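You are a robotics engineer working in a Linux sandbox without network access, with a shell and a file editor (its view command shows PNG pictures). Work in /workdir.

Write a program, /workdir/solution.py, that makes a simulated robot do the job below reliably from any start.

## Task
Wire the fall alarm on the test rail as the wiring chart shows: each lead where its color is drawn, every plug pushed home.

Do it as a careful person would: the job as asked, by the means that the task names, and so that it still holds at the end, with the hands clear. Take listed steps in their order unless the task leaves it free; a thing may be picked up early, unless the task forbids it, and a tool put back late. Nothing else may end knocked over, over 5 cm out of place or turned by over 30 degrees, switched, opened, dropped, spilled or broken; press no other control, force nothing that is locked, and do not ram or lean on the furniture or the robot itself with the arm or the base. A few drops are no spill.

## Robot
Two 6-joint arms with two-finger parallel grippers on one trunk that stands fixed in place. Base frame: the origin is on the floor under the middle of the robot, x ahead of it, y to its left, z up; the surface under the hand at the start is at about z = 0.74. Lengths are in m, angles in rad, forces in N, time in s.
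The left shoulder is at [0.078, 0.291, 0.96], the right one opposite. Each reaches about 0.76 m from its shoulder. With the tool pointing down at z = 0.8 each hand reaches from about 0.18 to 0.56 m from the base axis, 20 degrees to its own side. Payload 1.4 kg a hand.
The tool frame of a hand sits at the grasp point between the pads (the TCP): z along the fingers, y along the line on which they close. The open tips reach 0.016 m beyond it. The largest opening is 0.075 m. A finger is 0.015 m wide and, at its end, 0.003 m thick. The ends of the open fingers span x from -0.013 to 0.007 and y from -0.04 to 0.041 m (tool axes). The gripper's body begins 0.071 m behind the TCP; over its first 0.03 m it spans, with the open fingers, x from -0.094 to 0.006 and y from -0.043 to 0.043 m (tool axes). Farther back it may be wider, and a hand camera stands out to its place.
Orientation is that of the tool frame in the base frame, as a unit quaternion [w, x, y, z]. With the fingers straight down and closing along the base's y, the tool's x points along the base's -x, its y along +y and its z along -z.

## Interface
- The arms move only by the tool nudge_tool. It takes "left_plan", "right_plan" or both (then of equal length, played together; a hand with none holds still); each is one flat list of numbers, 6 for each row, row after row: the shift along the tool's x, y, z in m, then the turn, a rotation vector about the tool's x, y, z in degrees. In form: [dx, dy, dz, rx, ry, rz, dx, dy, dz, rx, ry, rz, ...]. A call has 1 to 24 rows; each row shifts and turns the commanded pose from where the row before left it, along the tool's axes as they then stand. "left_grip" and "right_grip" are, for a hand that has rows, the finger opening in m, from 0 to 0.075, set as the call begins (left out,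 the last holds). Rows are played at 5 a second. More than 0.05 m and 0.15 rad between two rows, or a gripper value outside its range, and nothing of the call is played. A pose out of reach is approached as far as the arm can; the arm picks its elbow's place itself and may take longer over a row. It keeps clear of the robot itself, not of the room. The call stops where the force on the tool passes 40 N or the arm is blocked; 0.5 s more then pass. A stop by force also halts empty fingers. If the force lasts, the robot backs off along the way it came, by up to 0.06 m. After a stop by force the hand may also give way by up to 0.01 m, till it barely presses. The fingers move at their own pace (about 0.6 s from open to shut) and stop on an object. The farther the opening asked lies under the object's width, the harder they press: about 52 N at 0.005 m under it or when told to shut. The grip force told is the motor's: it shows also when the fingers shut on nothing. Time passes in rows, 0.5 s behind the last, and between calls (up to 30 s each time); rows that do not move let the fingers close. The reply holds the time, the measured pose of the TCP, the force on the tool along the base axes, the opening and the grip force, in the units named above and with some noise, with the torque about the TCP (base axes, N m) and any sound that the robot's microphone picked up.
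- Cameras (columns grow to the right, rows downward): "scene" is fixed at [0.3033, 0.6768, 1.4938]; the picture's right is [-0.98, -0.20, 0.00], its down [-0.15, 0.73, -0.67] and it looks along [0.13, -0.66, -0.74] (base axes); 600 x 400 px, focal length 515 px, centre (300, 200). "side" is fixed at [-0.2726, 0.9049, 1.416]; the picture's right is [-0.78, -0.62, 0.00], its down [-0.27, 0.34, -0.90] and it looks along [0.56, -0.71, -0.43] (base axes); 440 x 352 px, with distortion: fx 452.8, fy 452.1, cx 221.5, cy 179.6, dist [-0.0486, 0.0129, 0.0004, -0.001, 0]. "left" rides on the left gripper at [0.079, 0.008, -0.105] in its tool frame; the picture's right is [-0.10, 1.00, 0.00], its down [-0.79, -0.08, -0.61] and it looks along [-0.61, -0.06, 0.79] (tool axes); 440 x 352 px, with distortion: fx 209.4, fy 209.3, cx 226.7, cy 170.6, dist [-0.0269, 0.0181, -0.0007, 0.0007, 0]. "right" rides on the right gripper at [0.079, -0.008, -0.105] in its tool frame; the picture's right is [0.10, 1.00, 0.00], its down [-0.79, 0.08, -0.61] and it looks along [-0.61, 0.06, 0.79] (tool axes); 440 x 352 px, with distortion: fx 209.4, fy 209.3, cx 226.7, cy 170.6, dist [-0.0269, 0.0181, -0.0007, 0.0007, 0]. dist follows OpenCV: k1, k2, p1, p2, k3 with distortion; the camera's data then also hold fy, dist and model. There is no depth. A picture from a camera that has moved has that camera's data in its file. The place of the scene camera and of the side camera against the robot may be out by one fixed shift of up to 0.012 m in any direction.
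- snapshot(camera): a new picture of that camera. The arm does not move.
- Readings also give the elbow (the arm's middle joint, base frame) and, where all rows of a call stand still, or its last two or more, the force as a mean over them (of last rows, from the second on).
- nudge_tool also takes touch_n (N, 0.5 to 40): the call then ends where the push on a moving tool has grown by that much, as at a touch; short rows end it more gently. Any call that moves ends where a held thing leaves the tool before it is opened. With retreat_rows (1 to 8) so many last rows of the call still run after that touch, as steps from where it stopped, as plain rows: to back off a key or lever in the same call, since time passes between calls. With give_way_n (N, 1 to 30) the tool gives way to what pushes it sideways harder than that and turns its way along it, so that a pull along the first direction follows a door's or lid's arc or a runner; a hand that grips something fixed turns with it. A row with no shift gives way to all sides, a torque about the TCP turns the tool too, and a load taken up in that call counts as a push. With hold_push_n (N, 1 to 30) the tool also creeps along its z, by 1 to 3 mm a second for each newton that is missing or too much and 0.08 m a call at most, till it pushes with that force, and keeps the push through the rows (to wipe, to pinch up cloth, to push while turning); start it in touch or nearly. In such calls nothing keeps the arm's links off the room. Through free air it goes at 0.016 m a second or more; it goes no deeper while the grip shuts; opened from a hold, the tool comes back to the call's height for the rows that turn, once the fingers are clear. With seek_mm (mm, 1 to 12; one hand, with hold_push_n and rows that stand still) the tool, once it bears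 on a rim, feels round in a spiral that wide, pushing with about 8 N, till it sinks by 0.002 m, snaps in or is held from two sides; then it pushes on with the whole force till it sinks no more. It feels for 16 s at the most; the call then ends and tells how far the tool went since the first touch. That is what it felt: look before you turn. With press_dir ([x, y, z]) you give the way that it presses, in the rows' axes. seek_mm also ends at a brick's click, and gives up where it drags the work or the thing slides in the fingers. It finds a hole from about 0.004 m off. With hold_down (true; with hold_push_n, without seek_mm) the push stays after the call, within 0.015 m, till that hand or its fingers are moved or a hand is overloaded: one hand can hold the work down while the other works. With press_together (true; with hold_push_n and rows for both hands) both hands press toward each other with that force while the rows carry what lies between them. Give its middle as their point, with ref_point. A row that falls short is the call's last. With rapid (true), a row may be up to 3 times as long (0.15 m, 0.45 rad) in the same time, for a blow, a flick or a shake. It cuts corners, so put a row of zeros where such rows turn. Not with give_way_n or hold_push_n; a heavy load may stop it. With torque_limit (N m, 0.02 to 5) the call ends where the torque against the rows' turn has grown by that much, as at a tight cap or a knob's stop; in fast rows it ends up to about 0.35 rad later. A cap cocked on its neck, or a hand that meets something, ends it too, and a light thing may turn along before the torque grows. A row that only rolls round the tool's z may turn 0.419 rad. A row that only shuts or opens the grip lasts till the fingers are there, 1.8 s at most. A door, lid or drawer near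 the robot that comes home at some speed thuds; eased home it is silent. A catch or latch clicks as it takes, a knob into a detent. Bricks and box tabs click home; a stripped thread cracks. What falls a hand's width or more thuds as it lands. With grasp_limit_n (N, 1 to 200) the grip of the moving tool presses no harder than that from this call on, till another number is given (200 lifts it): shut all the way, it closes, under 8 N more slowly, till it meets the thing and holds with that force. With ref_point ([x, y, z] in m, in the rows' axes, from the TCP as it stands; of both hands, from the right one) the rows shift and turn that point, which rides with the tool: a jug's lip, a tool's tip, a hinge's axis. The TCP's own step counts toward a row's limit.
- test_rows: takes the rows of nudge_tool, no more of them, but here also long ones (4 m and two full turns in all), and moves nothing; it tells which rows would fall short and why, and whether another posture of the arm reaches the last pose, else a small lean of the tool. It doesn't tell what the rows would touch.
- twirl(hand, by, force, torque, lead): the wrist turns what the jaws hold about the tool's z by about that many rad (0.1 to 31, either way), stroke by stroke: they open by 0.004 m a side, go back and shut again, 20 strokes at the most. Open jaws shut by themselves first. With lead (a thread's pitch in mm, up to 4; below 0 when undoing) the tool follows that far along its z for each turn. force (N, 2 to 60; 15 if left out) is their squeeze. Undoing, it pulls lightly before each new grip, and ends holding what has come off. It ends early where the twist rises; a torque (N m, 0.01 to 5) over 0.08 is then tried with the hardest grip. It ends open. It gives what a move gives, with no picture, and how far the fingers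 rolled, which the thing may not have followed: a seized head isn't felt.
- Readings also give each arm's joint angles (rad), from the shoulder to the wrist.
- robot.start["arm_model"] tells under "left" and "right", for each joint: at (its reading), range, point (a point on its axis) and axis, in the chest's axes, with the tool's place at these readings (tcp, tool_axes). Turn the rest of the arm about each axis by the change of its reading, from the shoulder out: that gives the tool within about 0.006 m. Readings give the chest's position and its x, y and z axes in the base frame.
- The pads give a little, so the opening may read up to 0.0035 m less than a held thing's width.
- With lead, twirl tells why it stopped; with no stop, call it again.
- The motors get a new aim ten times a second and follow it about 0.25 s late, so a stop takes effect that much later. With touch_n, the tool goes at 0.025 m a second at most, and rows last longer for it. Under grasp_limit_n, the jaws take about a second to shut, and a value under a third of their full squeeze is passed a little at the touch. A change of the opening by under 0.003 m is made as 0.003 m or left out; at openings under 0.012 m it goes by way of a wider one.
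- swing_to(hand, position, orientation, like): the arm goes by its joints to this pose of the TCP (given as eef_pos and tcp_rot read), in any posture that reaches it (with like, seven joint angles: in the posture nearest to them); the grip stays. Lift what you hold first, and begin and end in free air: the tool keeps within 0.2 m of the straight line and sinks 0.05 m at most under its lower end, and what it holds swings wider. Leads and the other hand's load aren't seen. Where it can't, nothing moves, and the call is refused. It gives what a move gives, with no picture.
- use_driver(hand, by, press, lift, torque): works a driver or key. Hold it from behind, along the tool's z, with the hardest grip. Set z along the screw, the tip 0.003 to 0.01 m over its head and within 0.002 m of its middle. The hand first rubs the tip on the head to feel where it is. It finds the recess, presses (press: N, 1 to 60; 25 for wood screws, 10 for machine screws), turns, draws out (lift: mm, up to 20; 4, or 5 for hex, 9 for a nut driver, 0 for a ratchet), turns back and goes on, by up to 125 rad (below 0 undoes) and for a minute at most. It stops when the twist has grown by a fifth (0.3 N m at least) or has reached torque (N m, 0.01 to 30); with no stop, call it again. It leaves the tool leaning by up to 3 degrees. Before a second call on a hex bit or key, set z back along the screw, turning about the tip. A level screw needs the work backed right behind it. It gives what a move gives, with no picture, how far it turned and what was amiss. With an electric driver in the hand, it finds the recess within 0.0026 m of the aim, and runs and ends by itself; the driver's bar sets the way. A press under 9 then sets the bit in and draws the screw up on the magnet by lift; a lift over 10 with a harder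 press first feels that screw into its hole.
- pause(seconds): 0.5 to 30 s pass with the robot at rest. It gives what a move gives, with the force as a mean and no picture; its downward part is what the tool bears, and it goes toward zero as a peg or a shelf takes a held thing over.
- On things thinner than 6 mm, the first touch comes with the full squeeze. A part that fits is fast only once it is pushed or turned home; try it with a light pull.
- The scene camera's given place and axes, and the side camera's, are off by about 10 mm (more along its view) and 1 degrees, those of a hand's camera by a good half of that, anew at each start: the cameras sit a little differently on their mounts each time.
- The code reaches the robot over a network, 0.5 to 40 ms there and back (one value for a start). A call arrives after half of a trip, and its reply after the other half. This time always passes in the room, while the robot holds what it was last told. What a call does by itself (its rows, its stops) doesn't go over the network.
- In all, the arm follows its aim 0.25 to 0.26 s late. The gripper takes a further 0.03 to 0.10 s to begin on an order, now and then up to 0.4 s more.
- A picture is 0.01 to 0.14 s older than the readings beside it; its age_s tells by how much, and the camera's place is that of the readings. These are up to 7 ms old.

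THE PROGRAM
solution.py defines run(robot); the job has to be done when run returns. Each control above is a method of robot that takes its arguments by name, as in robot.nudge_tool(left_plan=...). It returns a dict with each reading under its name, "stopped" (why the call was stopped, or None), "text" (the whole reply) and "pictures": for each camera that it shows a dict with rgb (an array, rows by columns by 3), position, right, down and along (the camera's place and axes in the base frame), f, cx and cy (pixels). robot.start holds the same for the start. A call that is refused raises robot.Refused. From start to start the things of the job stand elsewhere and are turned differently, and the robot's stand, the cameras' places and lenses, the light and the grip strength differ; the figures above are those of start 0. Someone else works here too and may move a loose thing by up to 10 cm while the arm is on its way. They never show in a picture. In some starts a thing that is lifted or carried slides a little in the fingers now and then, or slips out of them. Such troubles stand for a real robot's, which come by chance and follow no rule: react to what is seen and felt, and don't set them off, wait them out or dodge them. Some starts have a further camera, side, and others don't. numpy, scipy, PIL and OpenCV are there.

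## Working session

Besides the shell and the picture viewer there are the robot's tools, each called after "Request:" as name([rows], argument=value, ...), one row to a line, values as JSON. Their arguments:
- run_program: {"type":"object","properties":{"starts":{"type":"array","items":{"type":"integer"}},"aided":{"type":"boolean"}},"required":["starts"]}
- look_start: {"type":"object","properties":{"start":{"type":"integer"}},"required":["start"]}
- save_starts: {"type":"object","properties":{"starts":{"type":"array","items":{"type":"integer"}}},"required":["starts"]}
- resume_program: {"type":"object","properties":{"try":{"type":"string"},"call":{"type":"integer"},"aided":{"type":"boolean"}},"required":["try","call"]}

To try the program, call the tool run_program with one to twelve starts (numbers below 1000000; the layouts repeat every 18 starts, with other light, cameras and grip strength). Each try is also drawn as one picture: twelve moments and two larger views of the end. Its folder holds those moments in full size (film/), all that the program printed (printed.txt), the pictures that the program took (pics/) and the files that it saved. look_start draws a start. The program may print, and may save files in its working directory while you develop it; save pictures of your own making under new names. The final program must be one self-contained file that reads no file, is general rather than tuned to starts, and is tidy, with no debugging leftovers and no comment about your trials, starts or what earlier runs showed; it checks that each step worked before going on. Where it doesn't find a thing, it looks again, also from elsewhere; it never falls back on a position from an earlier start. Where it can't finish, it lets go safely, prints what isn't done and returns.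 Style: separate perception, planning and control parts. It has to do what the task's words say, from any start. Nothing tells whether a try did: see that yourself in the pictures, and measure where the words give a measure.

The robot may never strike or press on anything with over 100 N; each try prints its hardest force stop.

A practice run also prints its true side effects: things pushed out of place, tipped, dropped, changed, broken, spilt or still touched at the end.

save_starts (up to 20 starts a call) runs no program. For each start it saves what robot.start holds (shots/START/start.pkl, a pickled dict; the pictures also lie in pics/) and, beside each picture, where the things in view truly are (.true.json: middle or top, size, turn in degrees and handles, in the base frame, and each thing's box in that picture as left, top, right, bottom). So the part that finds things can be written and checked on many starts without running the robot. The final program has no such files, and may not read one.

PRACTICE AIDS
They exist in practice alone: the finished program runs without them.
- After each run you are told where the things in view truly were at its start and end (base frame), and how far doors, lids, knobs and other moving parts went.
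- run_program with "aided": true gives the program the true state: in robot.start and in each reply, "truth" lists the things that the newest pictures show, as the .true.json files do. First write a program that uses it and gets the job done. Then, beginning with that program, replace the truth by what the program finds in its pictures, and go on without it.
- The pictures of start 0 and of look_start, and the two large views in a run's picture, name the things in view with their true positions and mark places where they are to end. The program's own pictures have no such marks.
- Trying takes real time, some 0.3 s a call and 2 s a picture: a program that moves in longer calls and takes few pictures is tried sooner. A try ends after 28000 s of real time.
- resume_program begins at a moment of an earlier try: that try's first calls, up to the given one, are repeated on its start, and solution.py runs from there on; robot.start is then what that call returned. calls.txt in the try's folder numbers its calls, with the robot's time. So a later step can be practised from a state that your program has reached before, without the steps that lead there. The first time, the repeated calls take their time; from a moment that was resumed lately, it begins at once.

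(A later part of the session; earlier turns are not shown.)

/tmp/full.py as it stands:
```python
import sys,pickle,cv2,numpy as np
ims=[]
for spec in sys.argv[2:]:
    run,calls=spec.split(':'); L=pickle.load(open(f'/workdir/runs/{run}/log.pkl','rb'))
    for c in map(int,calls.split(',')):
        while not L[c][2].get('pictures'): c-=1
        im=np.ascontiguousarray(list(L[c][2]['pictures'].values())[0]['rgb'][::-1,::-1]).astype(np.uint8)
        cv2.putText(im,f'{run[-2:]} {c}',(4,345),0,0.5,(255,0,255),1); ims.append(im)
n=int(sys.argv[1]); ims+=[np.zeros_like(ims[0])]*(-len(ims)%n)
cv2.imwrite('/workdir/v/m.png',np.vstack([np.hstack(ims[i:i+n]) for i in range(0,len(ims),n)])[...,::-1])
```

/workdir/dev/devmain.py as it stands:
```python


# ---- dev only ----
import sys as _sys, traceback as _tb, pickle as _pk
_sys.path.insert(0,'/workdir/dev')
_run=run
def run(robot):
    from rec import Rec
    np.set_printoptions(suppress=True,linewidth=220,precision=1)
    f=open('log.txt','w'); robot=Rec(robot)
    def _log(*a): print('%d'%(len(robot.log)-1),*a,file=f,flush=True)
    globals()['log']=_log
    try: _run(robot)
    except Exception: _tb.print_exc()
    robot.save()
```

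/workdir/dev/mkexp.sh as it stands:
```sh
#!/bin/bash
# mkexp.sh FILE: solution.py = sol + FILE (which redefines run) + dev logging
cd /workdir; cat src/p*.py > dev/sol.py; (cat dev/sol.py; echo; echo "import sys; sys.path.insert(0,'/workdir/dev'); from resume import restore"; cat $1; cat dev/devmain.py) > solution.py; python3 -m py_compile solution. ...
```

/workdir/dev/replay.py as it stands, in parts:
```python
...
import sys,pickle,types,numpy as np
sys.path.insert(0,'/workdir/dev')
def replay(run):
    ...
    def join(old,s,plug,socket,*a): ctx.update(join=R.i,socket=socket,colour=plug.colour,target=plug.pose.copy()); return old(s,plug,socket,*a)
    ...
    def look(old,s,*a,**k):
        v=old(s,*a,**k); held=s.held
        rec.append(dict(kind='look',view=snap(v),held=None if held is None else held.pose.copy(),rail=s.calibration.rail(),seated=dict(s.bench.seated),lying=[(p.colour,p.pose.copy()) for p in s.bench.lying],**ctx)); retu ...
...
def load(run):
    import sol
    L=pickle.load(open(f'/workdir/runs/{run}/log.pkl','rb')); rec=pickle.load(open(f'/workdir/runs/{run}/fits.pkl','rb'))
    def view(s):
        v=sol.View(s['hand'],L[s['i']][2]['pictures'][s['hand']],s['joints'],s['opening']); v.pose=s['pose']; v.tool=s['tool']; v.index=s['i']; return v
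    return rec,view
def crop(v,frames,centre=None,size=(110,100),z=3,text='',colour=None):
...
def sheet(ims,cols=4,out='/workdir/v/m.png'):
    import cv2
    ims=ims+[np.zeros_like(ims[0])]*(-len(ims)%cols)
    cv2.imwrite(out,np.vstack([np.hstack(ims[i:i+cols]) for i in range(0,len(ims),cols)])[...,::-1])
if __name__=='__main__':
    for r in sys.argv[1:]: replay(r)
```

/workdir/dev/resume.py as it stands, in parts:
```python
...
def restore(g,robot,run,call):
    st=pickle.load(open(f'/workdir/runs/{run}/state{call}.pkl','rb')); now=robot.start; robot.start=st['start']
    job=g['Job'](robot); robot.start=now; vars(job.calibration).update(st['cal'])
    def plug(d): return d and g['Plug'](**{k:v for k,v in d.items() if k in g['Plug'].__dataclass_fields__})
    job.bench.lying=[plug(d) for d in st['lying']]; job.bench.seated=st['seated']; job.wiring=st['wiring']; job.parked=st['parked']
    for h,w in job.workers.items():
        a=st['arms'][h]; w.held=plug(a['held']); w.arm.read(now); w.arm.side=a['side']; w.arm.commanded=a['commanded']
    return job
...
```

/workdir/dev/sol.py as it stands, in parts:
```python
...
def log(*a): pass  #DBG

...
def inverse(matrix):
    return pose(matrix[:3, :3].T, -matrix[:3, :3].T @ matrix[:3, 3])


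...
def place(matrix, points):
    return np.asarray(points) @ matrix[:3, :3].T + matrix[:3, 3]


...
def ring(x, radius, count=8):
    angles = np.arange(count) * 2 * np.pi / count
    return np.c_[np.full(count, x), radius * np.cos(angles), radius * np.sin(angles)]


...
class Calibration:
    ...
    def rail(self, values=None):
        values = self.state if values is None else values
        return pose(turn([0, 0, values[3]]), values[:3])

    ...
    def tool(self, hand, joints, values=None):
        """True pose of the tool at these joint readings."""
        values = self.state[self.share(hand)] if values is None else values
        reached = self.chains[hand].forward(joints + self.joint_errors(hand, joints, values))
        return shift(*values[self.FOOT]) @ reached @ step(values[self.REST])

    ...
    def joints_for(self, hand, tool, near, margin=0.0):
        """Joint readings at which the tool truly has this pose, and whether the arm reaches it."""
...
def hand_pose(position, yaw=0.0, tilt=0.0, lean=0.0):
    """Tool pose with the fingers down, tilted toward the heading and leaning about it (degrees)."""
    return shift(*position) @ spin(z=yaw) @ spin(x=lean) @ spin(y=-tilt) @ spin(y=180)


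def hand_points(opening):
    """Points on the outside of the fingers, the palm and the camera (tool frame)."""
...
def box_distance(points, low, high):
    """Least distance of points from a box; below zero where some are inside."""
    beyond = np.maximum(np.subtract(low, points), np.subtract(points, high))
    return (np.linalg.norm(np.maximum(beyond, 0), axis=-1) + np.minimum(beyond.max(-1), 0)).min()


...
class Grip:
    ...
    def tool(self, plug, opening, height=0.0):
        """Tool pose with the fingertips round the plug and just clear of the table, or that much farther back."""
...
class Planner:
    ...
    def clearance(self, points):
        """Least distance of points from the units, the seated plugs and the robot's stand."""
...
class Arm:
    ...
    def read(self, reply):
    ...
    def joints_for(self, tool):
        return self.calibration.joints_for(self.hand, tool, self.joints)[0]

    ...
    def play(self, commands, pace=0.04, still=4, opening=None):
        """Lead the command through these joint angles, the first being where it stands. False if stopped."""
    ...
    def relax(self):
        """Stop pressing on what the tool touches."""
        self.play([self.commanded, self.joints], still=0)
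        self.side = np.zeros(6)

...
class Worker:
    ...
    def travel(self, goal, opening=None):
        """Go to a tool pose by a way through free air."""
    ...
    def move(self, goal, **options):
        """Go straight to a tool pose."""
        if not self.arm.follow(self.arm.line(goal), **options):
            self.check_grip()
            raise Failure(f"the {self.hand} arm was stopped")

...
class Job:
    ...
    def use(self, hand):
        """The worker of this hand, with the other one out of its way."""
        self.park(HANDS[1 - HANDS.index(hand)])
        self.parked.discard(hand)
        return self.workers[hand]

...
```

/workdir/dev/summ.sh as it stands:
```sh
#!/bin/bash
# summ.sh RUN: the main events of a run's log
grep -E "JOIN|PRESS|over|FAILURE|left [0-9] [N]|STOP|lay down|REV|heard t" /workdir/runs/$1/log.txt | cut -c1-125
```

```bash
cd /workdir; cat > /tmp/e4.py <<'E'
def run(robot):
    import pickle
    job=restore(globals(),robot,'017_start27',24); w=job.workers['right']; a=w.arm; rail=lambda: job.calibration.rail(); data=[]
    for y,yaw,tilt,lean,z,op in ((-0.10,25,40,0,.012,.027),(-0.10,45,40,0,.012,.027),(-0.10,70,40,0,.012,.027),(-0.10,90,40,0,.012,.027),(-0.10,-45,40,0,.012,.027),
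                         (-0.10,45,40,0,-.012,.027),(-0.10,70,40,0,-.012,.027),(-0.10,90,40,0,-.012,.027),(-0.10,110,40,0,-.012,.027),(-0.10,90,0,0,-.008,.027),(-0.10,60,0,0,-.008,.027),(-0.10,115,0,0,-.008,.027),
                         (-0.10,90,40,-12,-.008,.027),(-0.10,45,40,0,.012,.014),(-0.10,90,40,0,.012,.014),(-0.10,60,20,0,-.008,.027)):
        P=lambda x: rail()@hand_pose([x,y,z],yaw=yaw,tilt=tilt,lean=lean)
        room=lambda T: job.planner.clearance(place(T,hand_points(op)))
        x0=next(x for x in np.arange(0,-0.2,-0.001) if room(P(x))>0.0)
        w.travel(rail()@hand_pose([-0.09,y,0.06],tilt=35),op); w.look()
        w.travel(P(x0-0.035),op); w.look(); out=[]; f0=None
        for x in np.arange(x0-0.024,x0+0.0181,0.003):
            q=a.joints_for(P(x)); a.side=np.sign(a.joints_for(P(x+0.01))-q); a.play([a.commanded,q+a.SLACK*a.side],pace=0.002,still=2)
            T=inverse(rail())@a.tool(); data.append(((y,yaw,tilt,lean,z,op),x,T,a.force.copy(),a.width)); out.append(room(a.tool())*1e3)
            if len(out)>3 and out[-3]-out[-1]<2: break
        print(yaw,tilt,lean,z,op,'x0 %.0f'%(x0*1e3),*['%.1f'%o for o in out[-5:]])
        a.relax(); w.move(P(x0-0.04),pace=0.01)
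    pickle.dump(data,open('probe.pkl','wb'))
E
dev/mkexp.sh /tmp/e4.py
```

```text
(no output)
```

Request:
resume_program(try="017_start27", call=24)

```text
start 27: the program ran to its end; ended at 447 s after 252 calls; force stops 0; side effects: none; picture: runs/020_start27/film.png
truly, at the start (base frame, m): blue lead middle [0.273, 0.148, 0.743]; blue plug middle [0.35, 0.039, 0.747], turned -155.0 degrees; blue plug middle [0.305, 0.018, 0.747], turned -155.0 degrees; green lead middle [0.449, 0.275, 0.743]; green plug middle [0.499, 0.151, 0.747], turned -169.0 degrees; green plug middle [0.45, 0.141, 0.747], turned -169.0 degrees; yellow lead middle [0.329, -0.211, 0.743]; yellow plug middle [0.302, -0.081, 0.747], turned 1.0 degrees; yellow plug middle [0.352, -0.08, 0.747], turned 1.0 degrees; red lead middle [0.399, 0.071, 0.743]; red plug middle [0.483, -0.033, 0.747], turned -152.0 degrees; red plug middle [0.439, -0.056, 0.747], turned -152.0 degrees; black lead middle [0.449, -0.384, 0.743]; black plug middle [0.438, -0.261, 0.747], turned -6.0 degrees; black plug middle [0.487, -0.266, 0.747], turned -6.0 degrees
truly, at the end (base frame, m): blue lead middle [0.273, 0.148, 0.743]; blue plug middle [0.35, 0.039, 0.747], turned -155.0 degrees; blue plug middle [0.305, 0.018, 0.747], turned -155.0 degrees; green lead middle [0.449, 0.275, 0.743]; green plug middle [0.499, 0.151, 0.747], turned -169.0 degrees; green plug middle [0.45, 0.141, 0.747], turned -169.0 degrees; yellow lead middle [0.329, -0.211, 0.743]; yellow plug middle [0.302, -0.081, 0.747], turned 1.0 degrees; yellow plug middle [0.352, -0.08, 0.747], turned 1.0 degrees; red lead middle [0.399, 0.071, 0.743]; red plug middle [0.483, -0.033, 0.747], turned -152.0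 degrees; red plug middle [0.439, -0.056, 0.747], turned -152.0 degrees; black lead middle [0.449, -0.384, 0.743]; black plug middle [0.438, -0.261, 0.747], turned -6.0 degrees; black plug middle [0.487, -0.266, 0.747], turned -6.0 degrees; wiring chart middle [0.777, -0.09, 0.873], turned -95.0 degrees
25 40 0 0.012 0.027 x0 -25 13.9 10.4 7.4 6.7 6.6
45 40 0 0.012 0.027 x0 -26 15.3 12.1 9.0 8.9 8.6
70 40 0 0.012 0.027 x0 -31 10.9 8.1 5.1 4.6 4.2
90 40 0 0.012 0.027 x0 -42 8.5 5.7 3.5 2.4 2.4
-45 40 0 0.012 0.027 x0 -26 13.7 11.1 8.8 8.5 8.1
45 40 0 -0.012 0.027 x0 -34 18.4 15.9 12.6 12.1 11.9
70 40 0 -0.012 0.027 x0 -42 9.1 5.9 3.0 2.8 2.3
90 40 0 -0.012 0.027 x0 -46 2.2 -0.2 -2.3 -2.9 -3.2
110 40 0 -0.012 0.027 x0 -60 6.5 4.5 4.1 4.3
90 0 0 -0.008 0.027 x0 -46 3.8 0.6 -2.6 -3.0 -3.0
60 0 0 -0.008 0.027 x0 -68 16.3 13.2 10.2 9.7 9.3
115 0 0 -0.008 0.027 x0 -66 11.5 9.1 6.2 4.3 4.6
90 40 -12 -0.008 0.027 x0 -31 7.3 4.1 0.8 -0.3 -0.2
45 40 0 0.012 0.014 x0 -21 17.3 14.3 11.0 9.6 9.4
90 40 0 0.012 0.014 x0 -42 4.9 2.7 1.6 0.6 0.9
60 20 0 -0.008 0.027 x0 -55 18.1 15.2 12.3 11.0 10.6
```

```bash
cd /workdir; cat > /tmp/carve.py <<'E'
import sys,pickle,numpy as np; sys.path.insert(0,'/workdir/dev')
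from sol import *
D=pickle.load(open('runs/020_start27/probe.pkl','rb'))
keys=list(dict.fromkeys(d[0] for d in D)); C=[]
for k in keys:
    d=[e for e in D if e[0]==k]; C.append((k,d[-2][2]))
# yaw-0 contacts of the earlier probe
for x,z,t in ((-28,14.3,33.5),(-20.8,19.4,38.2),(-17.4,19.1,41.1)): C.append(((0,0,t,0,z/1e3,.014),hand_pose([x/1e3,-.087,z/1e3],tilt=t)))
pickle.dump(C,open('/tmp/contacts.pkl','wb'))
import matplotlib; matplotlib.use('Agg'); import matplotlib.pyplot as plt
zs=[-20,-30,-40,-50,-56,-62,-70,-80]
fig,ax=plt.subplots(2,4,figsize=(16,7))
X,Y=np.meshgrid(np.arange(-130,30,.5),np.arange(0,80,.5))
for a,z in zip(ax.ravel(),zs):
    free=np.zeros(X.shape,int)
    for k,T in C:
        for s in (1,-1):
            P=place(T,np.stack([X,s*Y,0*X+z],-1)/1e3)
            ins=(P[...,0]>0)&(P[...,2]<.082)&(P[...,0]<.07)
            free=np.maximum(free,ins*(2 if k[5]>.02 else 1))
    a.imshow(free,extent=(-130,30,0,80),origin='lower',cmap='Greys',vmax=3); a.set_title(z); a.grid()
    H=hand_points(.027)*1e3; m=(abs(H[:,2]-z)<4.5)&(H[:,1]>=0); a.plot(H[m,0],H[m,1],'r.')
plt.tight_layout(); plt.savefig('v/m.png',dpi=80)
E
python3 /tmp/carve.py
```

```text
Traceback (most recent call last):
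  File "/tmp/carve.py", line 10, in <module>
    import matplotlib; matplotlib.use('Agg'); import matplotlib.pyplot as plt
    ^^^^^^^^^^^^^^^^^
ModuleNotFoundError: No module named 'matplotlib'
```

View /workdir/v/m.png

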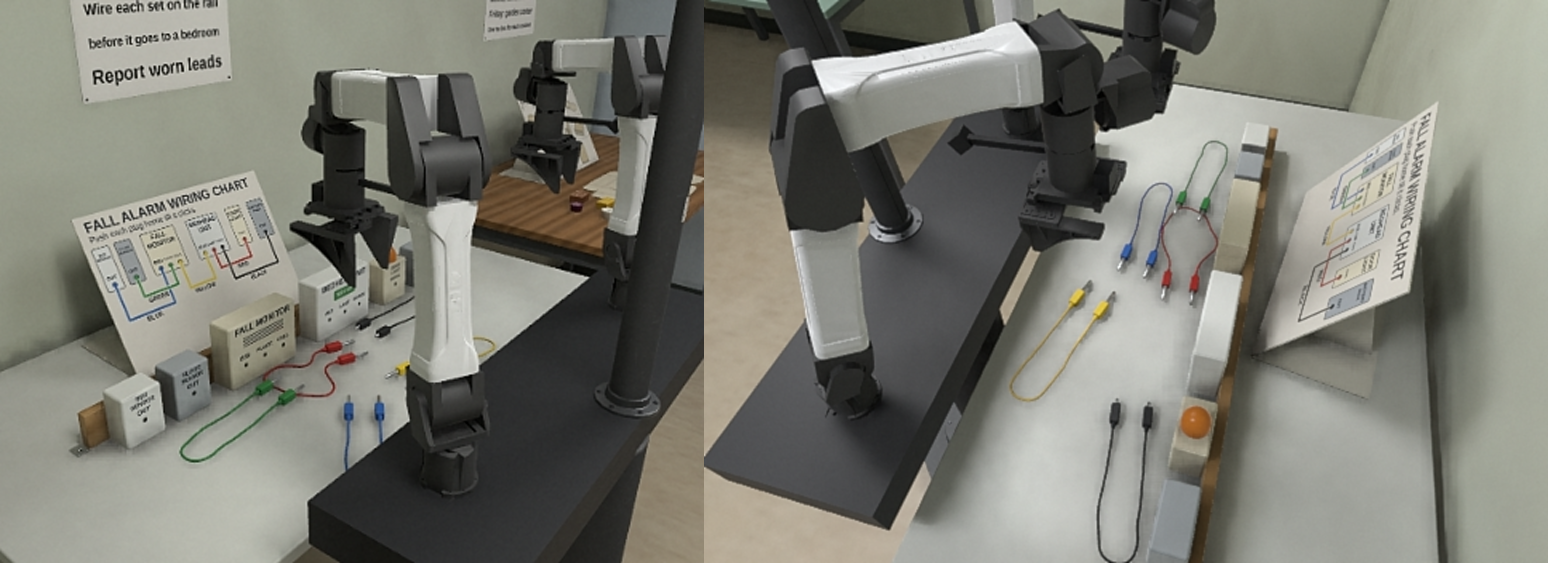

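```bash
cd /workdir; python3 - <<'E'
import re
s=open('/tmp/carve.py').read().split('import matplotlib')[0]
s+='''
import cv2
ims=[]
X,Y=np.meshgrid(np.arange(-130,30,.5),np.arange(80,0,-.5))
for z in [-20,-30,-40,-50,-56,-62,-70,-80]:
    free=np.zeros(X.shape,int)
    for k,T in C:
        for s in (1,-1):
            P=place(T,np.stack([X,s*Y,0*X+z],-1)/1e3)
            ins=(P[...,0]>0)&(P[...,2]<.082)&(P[...,0]<.07)
            free=np.maximum(free,ins*(2 if k[5]>.02 else 1))
    im=cv2.cvtColor((255-60*free).astype(np.uint8),cv2.COLOR_GRAY2BGR); im[::20]=(255,200,200); im[:,::20]=(255,200,200); im[:,260]=0
    H=hand_points(.027)*1e3
    for p in H[(abs(H[:,2]-z)<3.5)&(H[:,1]>=0)]: cv2.circle(im,(int((p[0]+130)*2),int((80-p[1])*2)),2,(0,0,255),-1)
    cv2.putText(im,str(z),(3,14),0,.5,(0,0,0)); im[:,-2:]=0; im[-2:]=0; ims.append(im)
cv2.imwrite('v/m.png',np.vstack([np.hstack(ims[:4]),np.hstack(ims[4:])]))
'''
open('/tmp/carve.py','w').write(s)
E
python3 /tmp/carve.py
```

```text
(no output)
```

View /workdir/v/m.png

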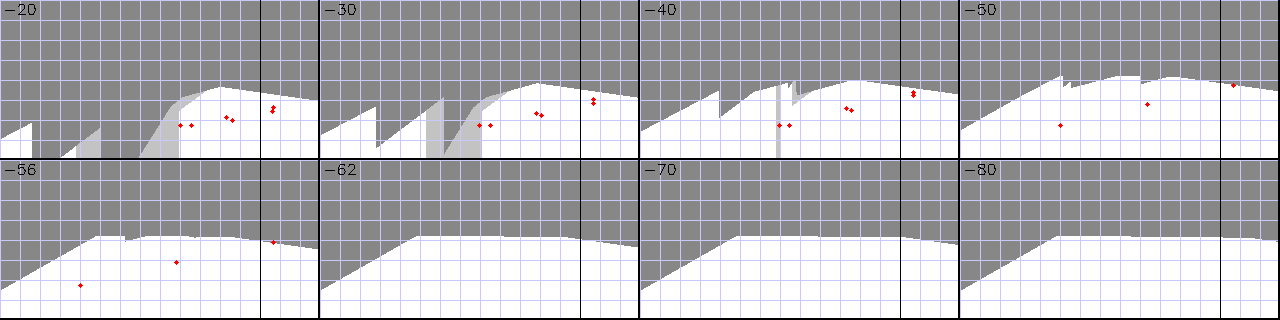

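```bash
cd /workdir; cat > /tmp/fitc.py <<'E'
import sys,pickle,numpy as np; sys.path.insert(0,'/workdir/dev')
from sol import *
from scipy.optimize import least_squares
C=pickle.load(open('/tmp/contacts.pkl','rb'))
def pts(p,op,n=40):
    Z=np.array([16,-8,-43,-56,-70])/1e3
    near=np.array([6,6.4,6.7,6.8,6.8])/1e3; far=np.array([-6,-24,p[0],p[1],p[2]])/1e3
    tn=np.array([2.7,6.9,p[3],p[4],p[5]])/1e3; tf=np.array([2.7,p[6],p[7],p[8],p[9]])/1e3
    zs=np.linspace(-.07,.016,n); f=lambda v: np.interp(zs,Z[::-1],v[::-1])
    out=[np.c_[f(near)*(1-s)+f(far)*s,side*(op/2+f(tn)*(1-s)+f(tf)*s),zs] for side in (1,-1) for s in np.linspace(0,1,9)]
    out+=[ring(z,1.0,24)[:,[1,2,0]]*[.05,p[10]/1e3,1]+[-.044,0,0] for z in (-.071,-.08,-.09,-.12)]
    return np.vstack(out)
def res(p): return np.array([box_distance(place(T,pts(p,k[5])),[0,-1,-1],[.07,1,.082]) for k,T in C])*1e3
p0=np.array([-62,-90,-90,21,25.5,25.5,6,15,20,20,43.])
r=least_squares(lambda p: np.r_[res(p),(p-p0)/8],p0,diff_step=1e-2); print(r.x.round(1))
for (k,T),e,e0 in zip(C,res(r.x),res(p0)):
    P=pts(r.x,k[5]); Q=place(T,P); d=np.maximum(-Q[:,0],Q[:,2]-.082); print(k[1:],'%.1f (%.1f)'%(e,e0),(P[d.argmin()]*1e3).round())
E
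python3 /tmp/fitc.py
```

```text
[-62.6 -91.4 -89.5  21.   25.5  36.1   2.3  20.9  24.3  19.2  43. ]
(25, 40, 0, 0.012, 0.027) 0.4 (1.9) [-56. -31. -37.]
(45, 40, 0, 0.012, 0.027) 0.0 (2.1) [-53. -30. -35.]
(70, 40, 0, 0.012, 0.027) 0.2 (3.7) [-56. -31. -37.]
(90, 40, 0, 0.012, 0.027) -7.1 (3.5) [  7. -50. -70.]
(-45, 40, 0, 0.012, 0.027) -0.2 (1.8) [-53.  30. -35.]
(45, 40, 0, -0.012, 0.027) 0.4 (4.6) [-78. -36. -50.]
(70, 40, 0, -0.012, 0.027) 0.3 (4.4) [-74. -36. -48.]
(90, 40, 0, -0.012, 0.027) -7.4 (-0.9) [  7. -50. -70.]
(110, 40, 0, -0.012, 0.027) 15.7 (25.7) [  7. -50. -70.]
(90, 0, 0, -0.008, 0.027) -8.1 (-1.0) [  7. -50. -70.]
(60, 0, 0, -0.008, 0.027) -0.4 (3.6) [-91. -38. -57.]
(115, 0, 0, -0.008, 0.027) 19.3 (28.8) [  7. -50. -70.]
(90, 40, -12, -0.008, 0.027) -8.5 (-0.2) [  7. -50. -70.]
(45, 40, 0, 0.012, 0.014) -0.5 (2.6) [-56. -25. -37.]
(90, 40, 0, 0.012, 0.014) -1.1 (4.7) [  7. -43. -70.]
(60, 20, 0, -0.008, 0.027) 0.3 (4.4) [-91. -38. -57.]
(0, 33.5, 0, 0.0143, 0.014) 0.3 (0.6) [-61.  27. -41.]
(0, 38.2, 0, 0.019399999999999997, 0.014) 0.2 (0.6) [-53.  23. -35.]
(0, 41.1, 0, 0.019100000000000002, 0.014) -0.1 (0.3) [-53.  23. -35.]
```

```bash
cd /workdir; sed -i 's/^C=pickle.load.*/C=[c for c in pickle.load(open("\/tmp\/contacts.pkl","rb")) if c[0][1]<100]/' /tmp/fitc.py; python3 /tmp/fitc.py
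```

```text
[-62.7 -90.3 -89.7  21.3  26.   28.2   3.9  20.3  25.   19.1  43.7]
(25, 40, 0, 0.012, 0.027) 0.4 (1.9) [-56. -31. -37.]
(45, 40, 0, 0.012, 0.027) 0.0 (2.1) [-54. -30. -35.]
(70, 40, 0, 0.012, 0.027) 0.3 (3.7) [-56. -31. -37.]
(90, 40, 0, 0.012, 0.027) 0.7 (3.5) [  7. -42. -70.]
(-45, 40, 0, 0.012, 0.027) -0.2 (1.8) [-54.  30. -35.]
(45, 40, 0, -0.012, 0.027) 0.6 (4.6) [-78. -36. -50.]
(70, 40, 0, -0.012, 0.027) 0.3 (4.4) [-71. -37. -52.]
(90, 40, 0, -0.012, 0.027) -1.7 (-0.9) [-44. -44. -71.]
(90, 0, 0, -0.008, 0.027) -1.8 (-1.0) [-44. -44. -80.]
(60, 0, 0, -0.008, 0.027) -0.5 (3.6) [-90. -38. -57.]
(90, 40, -12, -0.008, 0.027) -0.8 (-0.2) [  7. -42. -70.]
(45, 40, 0, 0.012, 0.014) -0.4 (2.6) [-56. -24. -37.]
(90, 40, 0, 0.012, 0.014) 4.1 (4.7) [-19. -38. -71.]
(60, 20, 0, -0.008, 0.027) 0.1 (4.4) [-90. -38. -57.]
(0, 33.5, 0, 0.0143, 0.014) 0.4 (0.6) [-61.  27. -41.]
(0, 38.2, 0, 0.019399999999999997, 0.014) 0.2 (0.6) [-54.  23. -35.]
(0, 41.1, 0, 0.019100000000000002, 0.014) -0.1 (0.3) [-54.  23. -35.]
```

```bash
cd /workdir
for s in 30 31 34; do echo == $s; dev/summ.sh 019_start$s | grep -A2 "JOIN black" | grep -v "^--" | sed -E 's/ +/ /g' | awk '/JOIN black/{printf "\n"} {printf "%s; ",$0}' | cut -c1-170 | awk 'NR<=14 || NR%6==0'; done
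```

```text
== 30

45 JOIN black 9 [ -29.6 -209.8 -32. ] 118 t=88; 48 over [ -28.7 -212.5 -32. ] 120 misfit 0.04 ('right', 40, 6, 180, 0.0); 58 lay down at [ -85. -330. -31.9] 105.000000000
179 JOIN black 9 [ -82.1 -330.1 -31.9] 108 t=336; 182 over [ -83.5 -329.3 -31.9] 110 misfit 0.10 ('right', 40, 0, 0, 0.0); 185 FAILURE the plug does not lie as it seemed 
425 JOIN black 7 [ 4. 273.5 -31.8] 47 t=776; 427 over [ 4. 273.5 -31.8] 47 misfit 0.08 None; 427 FAILURE the plug is out of reach; 
427 JOIN black 7 [ 4. 273.5 -31.8] 47 t=780; 429 over [ 4. 273.5 -31.8] 47 misfit 0.08 None; 429 FAILURE the plug is out of reach; 
429 JOIN black 7 [ 4. 273.5 -31.8] 47 t=784; 431 over [ 3.6 273.6 -31.8] 47 misfit 0.08 None; 431 FAILURE the plug is out of reach; 
452 JOIN black 7 [ 3.4 273.6 -31.8] 47 t=820; 455 over [ 3.4 273.6 -31.8] 47 misfit 0.08 None; 455 FAILURE the plug is out of reach; 
455 JOIN black 7 [ 3.4 273.6 -31.8] 47 t=827; 457 over [ 3. 273.7 -31.8] 47 misfit 0.08 None; 457 FAILURE the plug is out of reach; 
457 JOIN black 7 [ 3. 273.7 -31.8] 47 t=830; 459 over [ 3. 273.7 -31.8] 47 misfit 0.08 None; 459 FAILURE the plug is out of reach; 
459 JOIN black 7 [ 3. 273.7 -31.8] 47 t=833; 461 over [ 2.9 273.7 -31.8] 47 misfit 0.08 None; 461 FAILURE the plug is out of reach; 
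482 JOIN black 7 [ 6.3 275. -31.8] 46 t=869; 485 over [ 6.3 275. -31.8] 46 misfit 0.10 None; 485 FAILURE the plug is out of reach; 
485 JOIN black 7 [ 6.3 275. -31.8] 46 t=876; 487 over [ 6. 275. -31.8] 46 misfit 0.10 None; 487 FAILURE the plug is out of reach; 
487 JOIN black 7 [ 6. 275. -31.8] 46 t=879; 489 over [ 6. 275. -31.8] 46 misfit 0.10 None; 489 FAILURE the plug is out of reach; 
489 JOIN black 7 [ 6. 275. -31.8] 46 t=882; 491 over [ 5.9 275. -31.8] 46 misfit 0.10 None; 491 FAILURE the plug is out of reach; 
519 JOIN black 7 [ 5.6 275.1 -31.8] 46 t=931; 521 over [ 5.6 275.1 -31.8] 46 misfit 0.10 None; 521 FAILURE the plug is out of reach; 
575 JOIN black 7 [ 5.3 275. -31.8] 46 t=1022; 577 over [ 5.2 275. -31.8] 46 misfit 0.10 None; 577 FAILURE the plug is out of reach; 
609 JOIN black 7 [ 4.9 275.1 -31.8] 46 t=1078; 611 over [ 4.9 275.1 -31.8] 46 misfit 0.10 None; 611 FAILURE the plug is out of reach; 
659 JOIN black 9 [ -56.3 -355.1 -31.8] 80 t=1161; 662 over [ -57.3 -346.7 -31.8] 84 misfit 0.08 ('right', 40, 0, 0, 0.0); 672 tail cover 1.00 of 109; 
== 31

74 JOIN black 7 [ -37. -235.9 -31.8] 100 t=142; 77 over [ -35.2 -235. -31.9] 100 misfit 0.04 ('right', 0, -6, 0, 0.0); 87 lay down at [-110. -330. -31.9] 14.9999999999999
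125 JOIN black 7 [ -85.1 -247.7 -31.9] 87 t=236; 128 over [ -84.7 -246.8 -31.9] 87 misfit 0.03 ('right', 40, 0, 0, 0.0); 139 tail cover 1.00 of 100; 
190 JOIN black 9 [-112.6 -284.5 -31.9] 127 t=351; 192 over [-112.6 -285.2 -31.9] 132 misfit 0.04 ('right', 0, 6, 0, 0.0); 195 FAILURE the plug does not lie as it seemed t
209 JOIN black 9 [ 6.1 274.9 -31.9] 46 t=386; 212 over [ 6.4 274.7 -31.9] 46 misfit 0.06 None; 212 FAILURE the plug is out of reach; 
212 JOIN black 9 [ 6.4 274.7 -31.9] 46 t=394; 214 over [ 6.4 274.7 -31.9] 46 misfit 0.06 None; 214 FAILURE the plug is out of reach; 
266 JOIN black 9 [ -9. 129.1 -31.9] 71 t=485; 268 FAILURE the plug is no longer where it was; 268 JOIN blue 2 [-167.3 235.6 -31.9] -4 t=488; 
331 JOIN black 9 [-113.5 -284. -31.9] 131 t=600; 333 over [-112.5 -284.9 -31.9] 132 misfit 0.04 ('right', 0, 6, 0, 0.0); 336 FAILURE the plug does not lie as it seemed to
357 JOIN black 9 [ -6.3 152.4 -31.9] -130 t=650; 359 over [ -6.3 152.4 -31.9] -130 misfit 0.14 ('left', 20, -28, 180, 0.024); 361 FAILURE the plug does not lie as it seem
446 JOIN black 9 [ 4. 311.1 -31.9] 50 t=829; 448 over [ 4. 311.1 -31.9] 50 misfit 0.16 None; 448 FAILURE the plug is out of reach; 
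448 JOIN black 9 [ 4. 311.1 -31.9] 50 t=833; 450 over [ 4. 311.1 -31.9] 50 misfit 0.16 None; 450 FAILURE the plug is out of reach; 
450 JOIN black 9 [ 4. 311.1 -31.9] 50 t=836; 452 over [ 3.9 311.1 -31.9] 50 misfit 0.16 None; 452 FAILURE the plug is out of reach; 
454 JOIN black 9 [ 2.7 154.8 -31.9] 59 t=843; 456 over [ 2.7 154.8 -31.9] 59 misfit 0.13 None; 456 FAILURE the plug is out of reach; 
460 JOIN black 9 [ 0.8 -124.6 -31.9] -57 t=852; 463 over [ 0.7 -124.6 -31.9] -57 misfit 0.10 None; 463 FAILURE the plug is out of reach; 
469 JOIN black 9 [ 0.7 -124.8 -31.9] -57 t=872; 471 over [ 0.6 -124.8 -31.9] -57 misfit 0.10 None; 471 FAILURE the plug is out of reach; 
== 34

164 JOIN black 7 [ 1.2 276.7 -31.9] 70 t=304; 166 over [ 1.2 276.7 -31.9] 70 misfit 0.08 None; 166 FAILURE the plug is out of reach; 
166 JOIN black 7 [ 1.2 276.7 -31.9] 70 t=309; 168 over [ 1.2 276.7 -31.9] 70 misfit 0.08 None; 168 FAILURE the plug is out of reach; 
256 JOIN black 7 [-148.2 -205.1 -31.9] 93 t=468; 258 over [-151.8 -205.4 -31.9] 92 misfit 0.03 ('right', 40, 0, 0, 0.0); 269 tail cover 1.00 of 105; 
376 JOIN black 9 [ -8.6 -34.9 -31.9] -51 t=683; 378 FAILURE the plug is no longer where it was; 378 JOIN red 8 [-53.9 -41.5 -31.9] 15 t=686; 
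427 JOIN black 9 [-202.1 -205.5 -31.9] 84 t=780; 429 over [-204.5 -205.1 -31.9] 88 misfit 0.03 ('right', 40, 0, 0, 0.0); 439 tail cover 1.00 of 106; 
```

```bash
cd /workdir; for s in 28 29 30 31 32 33 34 35; do grep -B4 "does not lie" runs/019_start$s/log.txt | grep -E "over|seen|free" | sed -E 's/ +/ /g' | cut -c1-110 | paste - - - | sed "s/^/$s: /" | cut -c1-260; done; python3 /tmp/full.py 4 019_start30:182,185 019_start31:192,195 019_start29:98,100 019_start32:214,216 >/dev/null 2>&1; grep -n "does not lie" runs/019_start{29,32,35}/log.txt
```

```text
28: 153 over [-67. 17.4 -32. ] 67 misfit 0.10 ('right', 40, 0, 0, 0.0)	155 free [-12.3 3. 3.4 -9.9 -14.5 -23.7] misfit 0.31 flat 0.35	155 seen [-12.3 3. 1.4 -7.6 -3.7 -24.5] misfit 0.31
28: 445 over [ -32.6 -141.6 -32. ] -106 misfit 0.12 ('right', 40, 0, 180, 0.024)	447 free [ 1.6 -1.4 8.6 -0.7 -2.6 7. ] misfit 0.44 flat 0.43	447 seen [-0.7 -0.3 5.5 0. 0. 7.8] misfit 0.43
28: 469 over [ -60.6 -145.9 -32. ] 122 misfit 0.17 ('right', 0, 0, 0, 0.0)	472 free [ 10.2 1.5 4. -35.1 -23.8 -0.2] misfit 0.32 flat 0.36	472 seen [ 10.2 1.5 2. -34.6 -9.1 -4.8] misfit 0.32
28: 475 over [ -69.6 -137. -32. ] -179 misfit 0.11 ('right', 20, 0, 180, 0.024)	477 free [ 0.9 2.8 13.2 3.1 39.9 -53.3] misfit 0.19 flat 0.38	477 seen [ 0.9 2.8 11.2 3.1 39.9 -53.3] misfit 0.19
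29: 69 over [-75. 250.4 -31.9] -88 misfit 0.04 ('left', 40, 0, 0, 0.0)	71 free [ 1.7 -0.5 -3.4 1.1 -7.6 -1. ] misfit 0.31 flat 0.31	71 seen [ 1.5 -0.7 -2.3 0. 0. -0.5] misfit 0.31
30: 182 over [ -83.5 -329.3 -31.9] 110 misfit 0.10 ('right', 40, 0, 0, 0.0)	185 free [-10.4 -1. -0.1 -41.6 -26.6 6.1] misfit 0.34 flat 0.26	185 seen [-12.3 -0.4 2.5 0. 0. 10. ] misfit 0.26
30: 656 over [ -83.6 -329.2 -31.8] 110 misfit 0.12 ('right', 40, 0, 0, 0.0)	659 free [ -8.8 -0.7 -1.2 -44.6 -27. 6.6] misfit 0.34 flat 0.27	659 seen [-10.2 -0.1 1.6 0. 0. 8.6] misfit 0.27
31: 192 over [-112.6 -285.2 -31.9] 132 misfit 0.04 ('right', 0, 6, 0, 0.0)	195 free [ -2.6 -0.5 -2.2 -34.8 -11. 0.8] misfit 0.19 flat 0.23	195 seen [-2.6 0.1 -0.6 0. 0. 1.6] misfit 0.23
31: 333 over [-112.5 -284.9 -31.9] 132 misfit 0.04 ('right', 0, 6, 0, 0.0)	336 free [ -2.6 -1. -0. -34. -10.6 1. ] misfit 0.19 flat 0.25	336 seen [-2.6 -0.5 0.9 0. 0. 2.2] misfit 0.25
31: 359 over [ -6.3 152.4 -31.9] -130 misfit 0.14 ('left', 20, -28, 180, 0.024)	361 free [-11.5 11.9 -16.5 -27.4 -16.5 42.5] misfit 0.67 flat 0.73	361 seen [-3.2 2.5 -7.1 0. 0. 34.9] misfit 0.73
32: 214 over [-31.4 221.9 -32. ] -91 misfit 0.02 ('left', 0, 12, 0, 0.034)	216 free [ 15.9 2.2 -1.2 41.5 -83.3 19.4] misfit 0.46 flat 0.53	216 seen [16.3 4.7 -3.2 0. 0. 16.4] misfit 0.53
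35: 365 over [-175.3 283.6 -32.1] -145 misfit 0.04 ('left', 20, 0, 180, 0.0)	367 free [ 1.9 -1.3 3.4 12.4 17.1 1.6] misfit 0.05 flat 0.12	367 seen [ 1.9 -1.3 1.4 12.4 5.3 0.3] misfit 0.05
runs/019_start29/log.txt:53:71 FAILURE the plug does not lie as it seemed to
runs/019_start32/log.txt:227:216 FAILURE the plug does not lie as it seemed to
runs/019_start35/log.txt:397:367 FAILURE the plug does not lie as it seemed to
```

```bash
cd /workdir; ls runs/019_start*/fits.pkl | wc -l; cat > /tmp/s2.py <<'E'
import sys; sys.path.insert(0,'/workdir/dev')
from replay import *
ims=[]
for spec in sys.argv[1:]:
    run,calls=spec.split(':'); rec,view=load(run); want=list(map(int,calls.split(',')))
    for r in rec:
        if r['view']['i'] in want and 'rest' in r:
            a,b,m,vs=r['rest']
            for s in vs: ims.append(crop(view(s),[a,b],size=(100,80),z=3,text=run[-2:]+' %d'%s['i'],colour=r['colour']))
sheet(ims,cols=4)
E
python3 /tmp/s2.py 019_start30:185 019_start31:195 019_start29:71 019_start32:216 019_start28:155,472
```

```text
7
```

View /workdir/v/m.png

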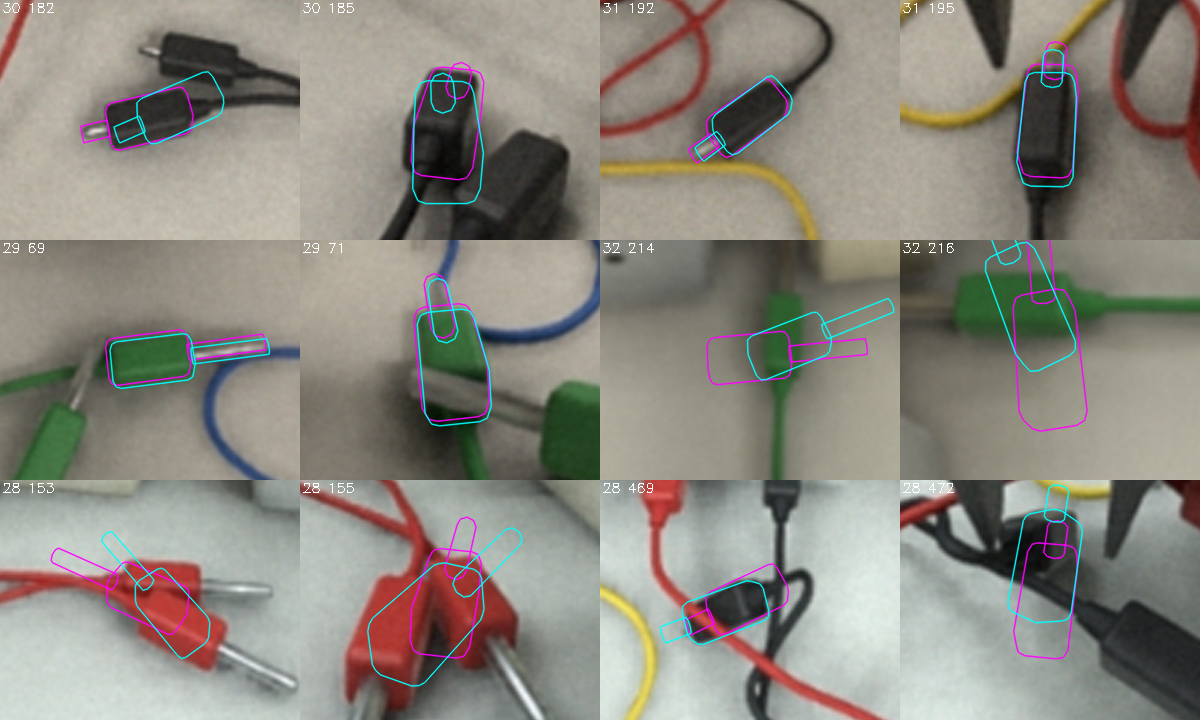

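```bash
cd /workdir; cat > dev/ends.py <<'E'
"""ends.py RUN..: true x (mm short of home), z of each seated plug over time (aided runs)"""
import sys,pickle,numpy as np
Y=np.array([365,270,156,110,64,-64,-110,-156,-280,-405])
for run in sys.argv[1:]:
    L=pickle.load(open(f'/workdir/runs/{run}/log.pkl','rb')); H={}
    T=[(i,t) for i,(_,_,r) in enumerate(L) for t in r.get('truth') or [] if t['name'].endswith('plug') and .775<t['centre'][2]<.785 and t['centre'][0]>.44 and abs(t['yaw']+90)<8]
    full=max(t['centre'][0] for i,t in T); full=.48 if full<.5 else .53
    b=[t['centre'][1] for i,t in T if t['name'][:4]=='blue' and t['centre'][0]>full-.002]; y0=max(b)-.365
    for i,t in T:
        k=int(np.abs(Y/1e3+y0-t['centre'][1]).argmin()); g=round((full-.01*(t['name'][:3]=='bla')-t['centre'][0])*1e3)
        if g<25 and (not H.setdefault(k,[]) or H[k][-1][1]!=g): H[k].append((i,g))
    print(run[-7:],' '.join('%d:%s'%(k,'>'.join('%d'%g for i,g in v if g<19)) for k,v in sorted(H.items())))
E
python3 dev/ends.py 019_start{28,29,30,31,32,34,35}; for s in 30 32 34; do echo == $s; grep -B3 "STOP" runs/019_start$s/log.txt | sed -E 's/ +/ /g' | cut -c1-120 | head -40; done
```

```text
start28 0:12>0 1:16>15>0 2:12>0 3:12>0 4:12>0 6:12>0>7 7:18>9>6>0>1 8:12>0
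start29 0:11>0 1:12>0 2:12>0 3:13>0 4:12>0 5:12>0 7:17>9>2>0 8:4>5 9:18>7>5>0
start30 0:12>0 1:10>0 2:12>0 3:3>0 4:15>11>0 5:12>0 6:12>0 7:12>1 8:13>0 9:17>9>6>0
start31 0:12>0 1:13>3>0 2:13>0 3:10>0 4:12>0 5:11>0 6:13>0 7:9>5>0>1 8:13>0 9:15>9>4>0
start32 0:13>0 1:12>0 2:13>0 3:13>0 4:13>0 5:13>10>0 7:9>6>0>1>2 9:18>8>1
start34 0:13>0 1:13>0 2:11>0 3:13>0 4:13>12>11>17>18>13>15>12>13>17>12>11>16>17>13>12>11>15>16 5:12>0 6:11>0 7:16>9>5>0 9:18>17>15>8>6>0
start35 0:12>0 1:12>0 2:13>0 3:18>11>0 4:12>0 5:12>0 6:12>0 7:18>16>8>2>0 9:17>9>5>1
== 30
304 push 8 3 [ 7.2 -1.4 -5.1 -0.5 1.1 -0.6] room 35.3
305 push 20 6 [ 8. -1.9 -5. 0.1 1. -0.3] room 34.5
306 push 20 10 [ 8.3 -0.3 -4.9 0.2 1. -0.1] room 34.2
307 STOP left stopped in row 14 (left hand): the force on the tool passed its limit [-4.4 0.2 4. ]
307 push 20 15 [ 9.3 0.3 -4.2 -0.3 1. -0.3] room 33.2
308 STOP left stopped in row 15 (left hand): the force on the tool passed its limit [-4.7 -0.3 5.8]
308 push 20 10 [ 9.4 0.2 -4.3 -0.2 1. -0.4] room 33.1
309 STOP left stopped in row 10 (left hand): the force on the tool passed its limit [-5.2 -0.2 5.2]
309 push 27 12 [ 9.8 0.5 -3.7 -0.1 1. -0.3] room 32.7
310 STOP left stopped in row 9 (left hand): the arm was blocked; the commanded pose [ 1. -0.6 -1.2]
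== 32
291 look left 0 [-0. -0.1 0.1 0.1 -0. 0. ]
291 FAILURE the fingers are held up
291 JOIN blue 2 [-158.4 124.6 -31.9] -99 t=533
292 STOP left stopped in row 9 (left hand): the force on the tool passed its limit a [-2.7 6.3 2.8]
--
374 look left 0 [-0. -0. -0. -0. -0. -0.]
374 held [-0.2 -0.1 0.5 0.1 -1.4 -0. ] misfit 0.25 width 0.0140
374 tail cover 1.00 of 52
375 STOP left stopped in row 9 (left hand): the force on the tool passed its limit a [ 2.1 -4.6 -5.1]
375 lay down at [-110. -30. -31.9] -14.999999999999998
377 look left 0 [-0. -0. -0. -0. -0. -0.]
377 held [ 0.3 0.2 -0.3 0.3 0.3 0. ] misfit 0.70 width 0.0140
378 STOP left stopped in row 6 (left hand): the force on the tool passed its limit a [ 5.2 -7.1 -5.6]
== 34
216 look right 0 [-0. -0. -0. -0. -0. 0.]
216 held [ 2.4 -0.7 -2. -0.4 -1.2 0. ] misfit 0.20 width 0.0146
216 tail cover 0.96 of 84
217 STOP right stopped in row 15 (right hand): the force on the tool passed its limit [ 0. 4.4 -3.7]
--
406 push 20 10 [23.8 0.1 -1.9 -1. 0. 1.6] room 5.0
407 push 20 15 [29.4 0.3 -1.9 -1. -0.6 1.7] room 0.3
408 push 20 10 [30.4 0.4 -2.1 -1. -0.1 1.7] room -0.8
409 STOP right stopped in row 8 (right hand): the arm was blocked; the commanded pose [1.5 1.9 0. ]
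--
768 push 20 10 [21.2 -0.3 0.7 0.9 0.4 -0.4] room 20.5
769 push 20 15 [22.5 -0.2 0.5 0.7 0.4 -0.4] room 19.2
770 push 20 10 [22.6 -0.2 0.3 0.9 0.5 -0.4] room 18.9
771 STOP left stopped in row 9 (left hand): the force on the tool passed its limit a [-3.9 -0.1 2.5]
771 push 27 12 [23. -0.2 0.9 0.6 0. -0.3] room 19.2
772 STOP left stopped in row 8 (left hand): the arm was blocked; the commanded pose [-3.3 0.8 2.8]
--
789 push 20 15 [18.7 1.6 -3.1 0.9 1.3 0. ] room -0.4
790 push 20 10 [18.4 1.6 -3. 1. 1.3 -0.3] room -0.7
791 push 27 12 [18.2 1.3 -2.9 0.9 1. -0.5] room -0.7
792 STOP left stopped in row 9 (left hand): the arm was blocked; the commanded pose [-4.8 0.1 5.3]
--
809 push 20 15 [23. -0.8 -0.4 -1.1 -0.5 0.6] room -0.3
810 push 20 10 [23.1 -1. -0.4 -1.1 -0.4 0.6] room -0.4
811 push 27 12 [23.4 -0.9 -0.4 -0.9 -0.6 0.6] room -0.3
812 STOP right stopped in row 10 (right hand): the force on the tool passed its limit [-2.4 -1.1 1.3]
--
830 push 20 15 [26.5 0.1 -3.1 0.1 -0.3 -0.1] room 1.0
831 push 20 10 [27. 1.1 -3.5 0.4 -0. -0. ] room -0.0
832 push 27 12 [27.1 1. -3.6 0.3 -0.1 -0. ] room 0.1
833 STOP left stopped in row 8 (left hand): the arm was blocked; the commanded pose [-1.6 0.4 1.4]
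```

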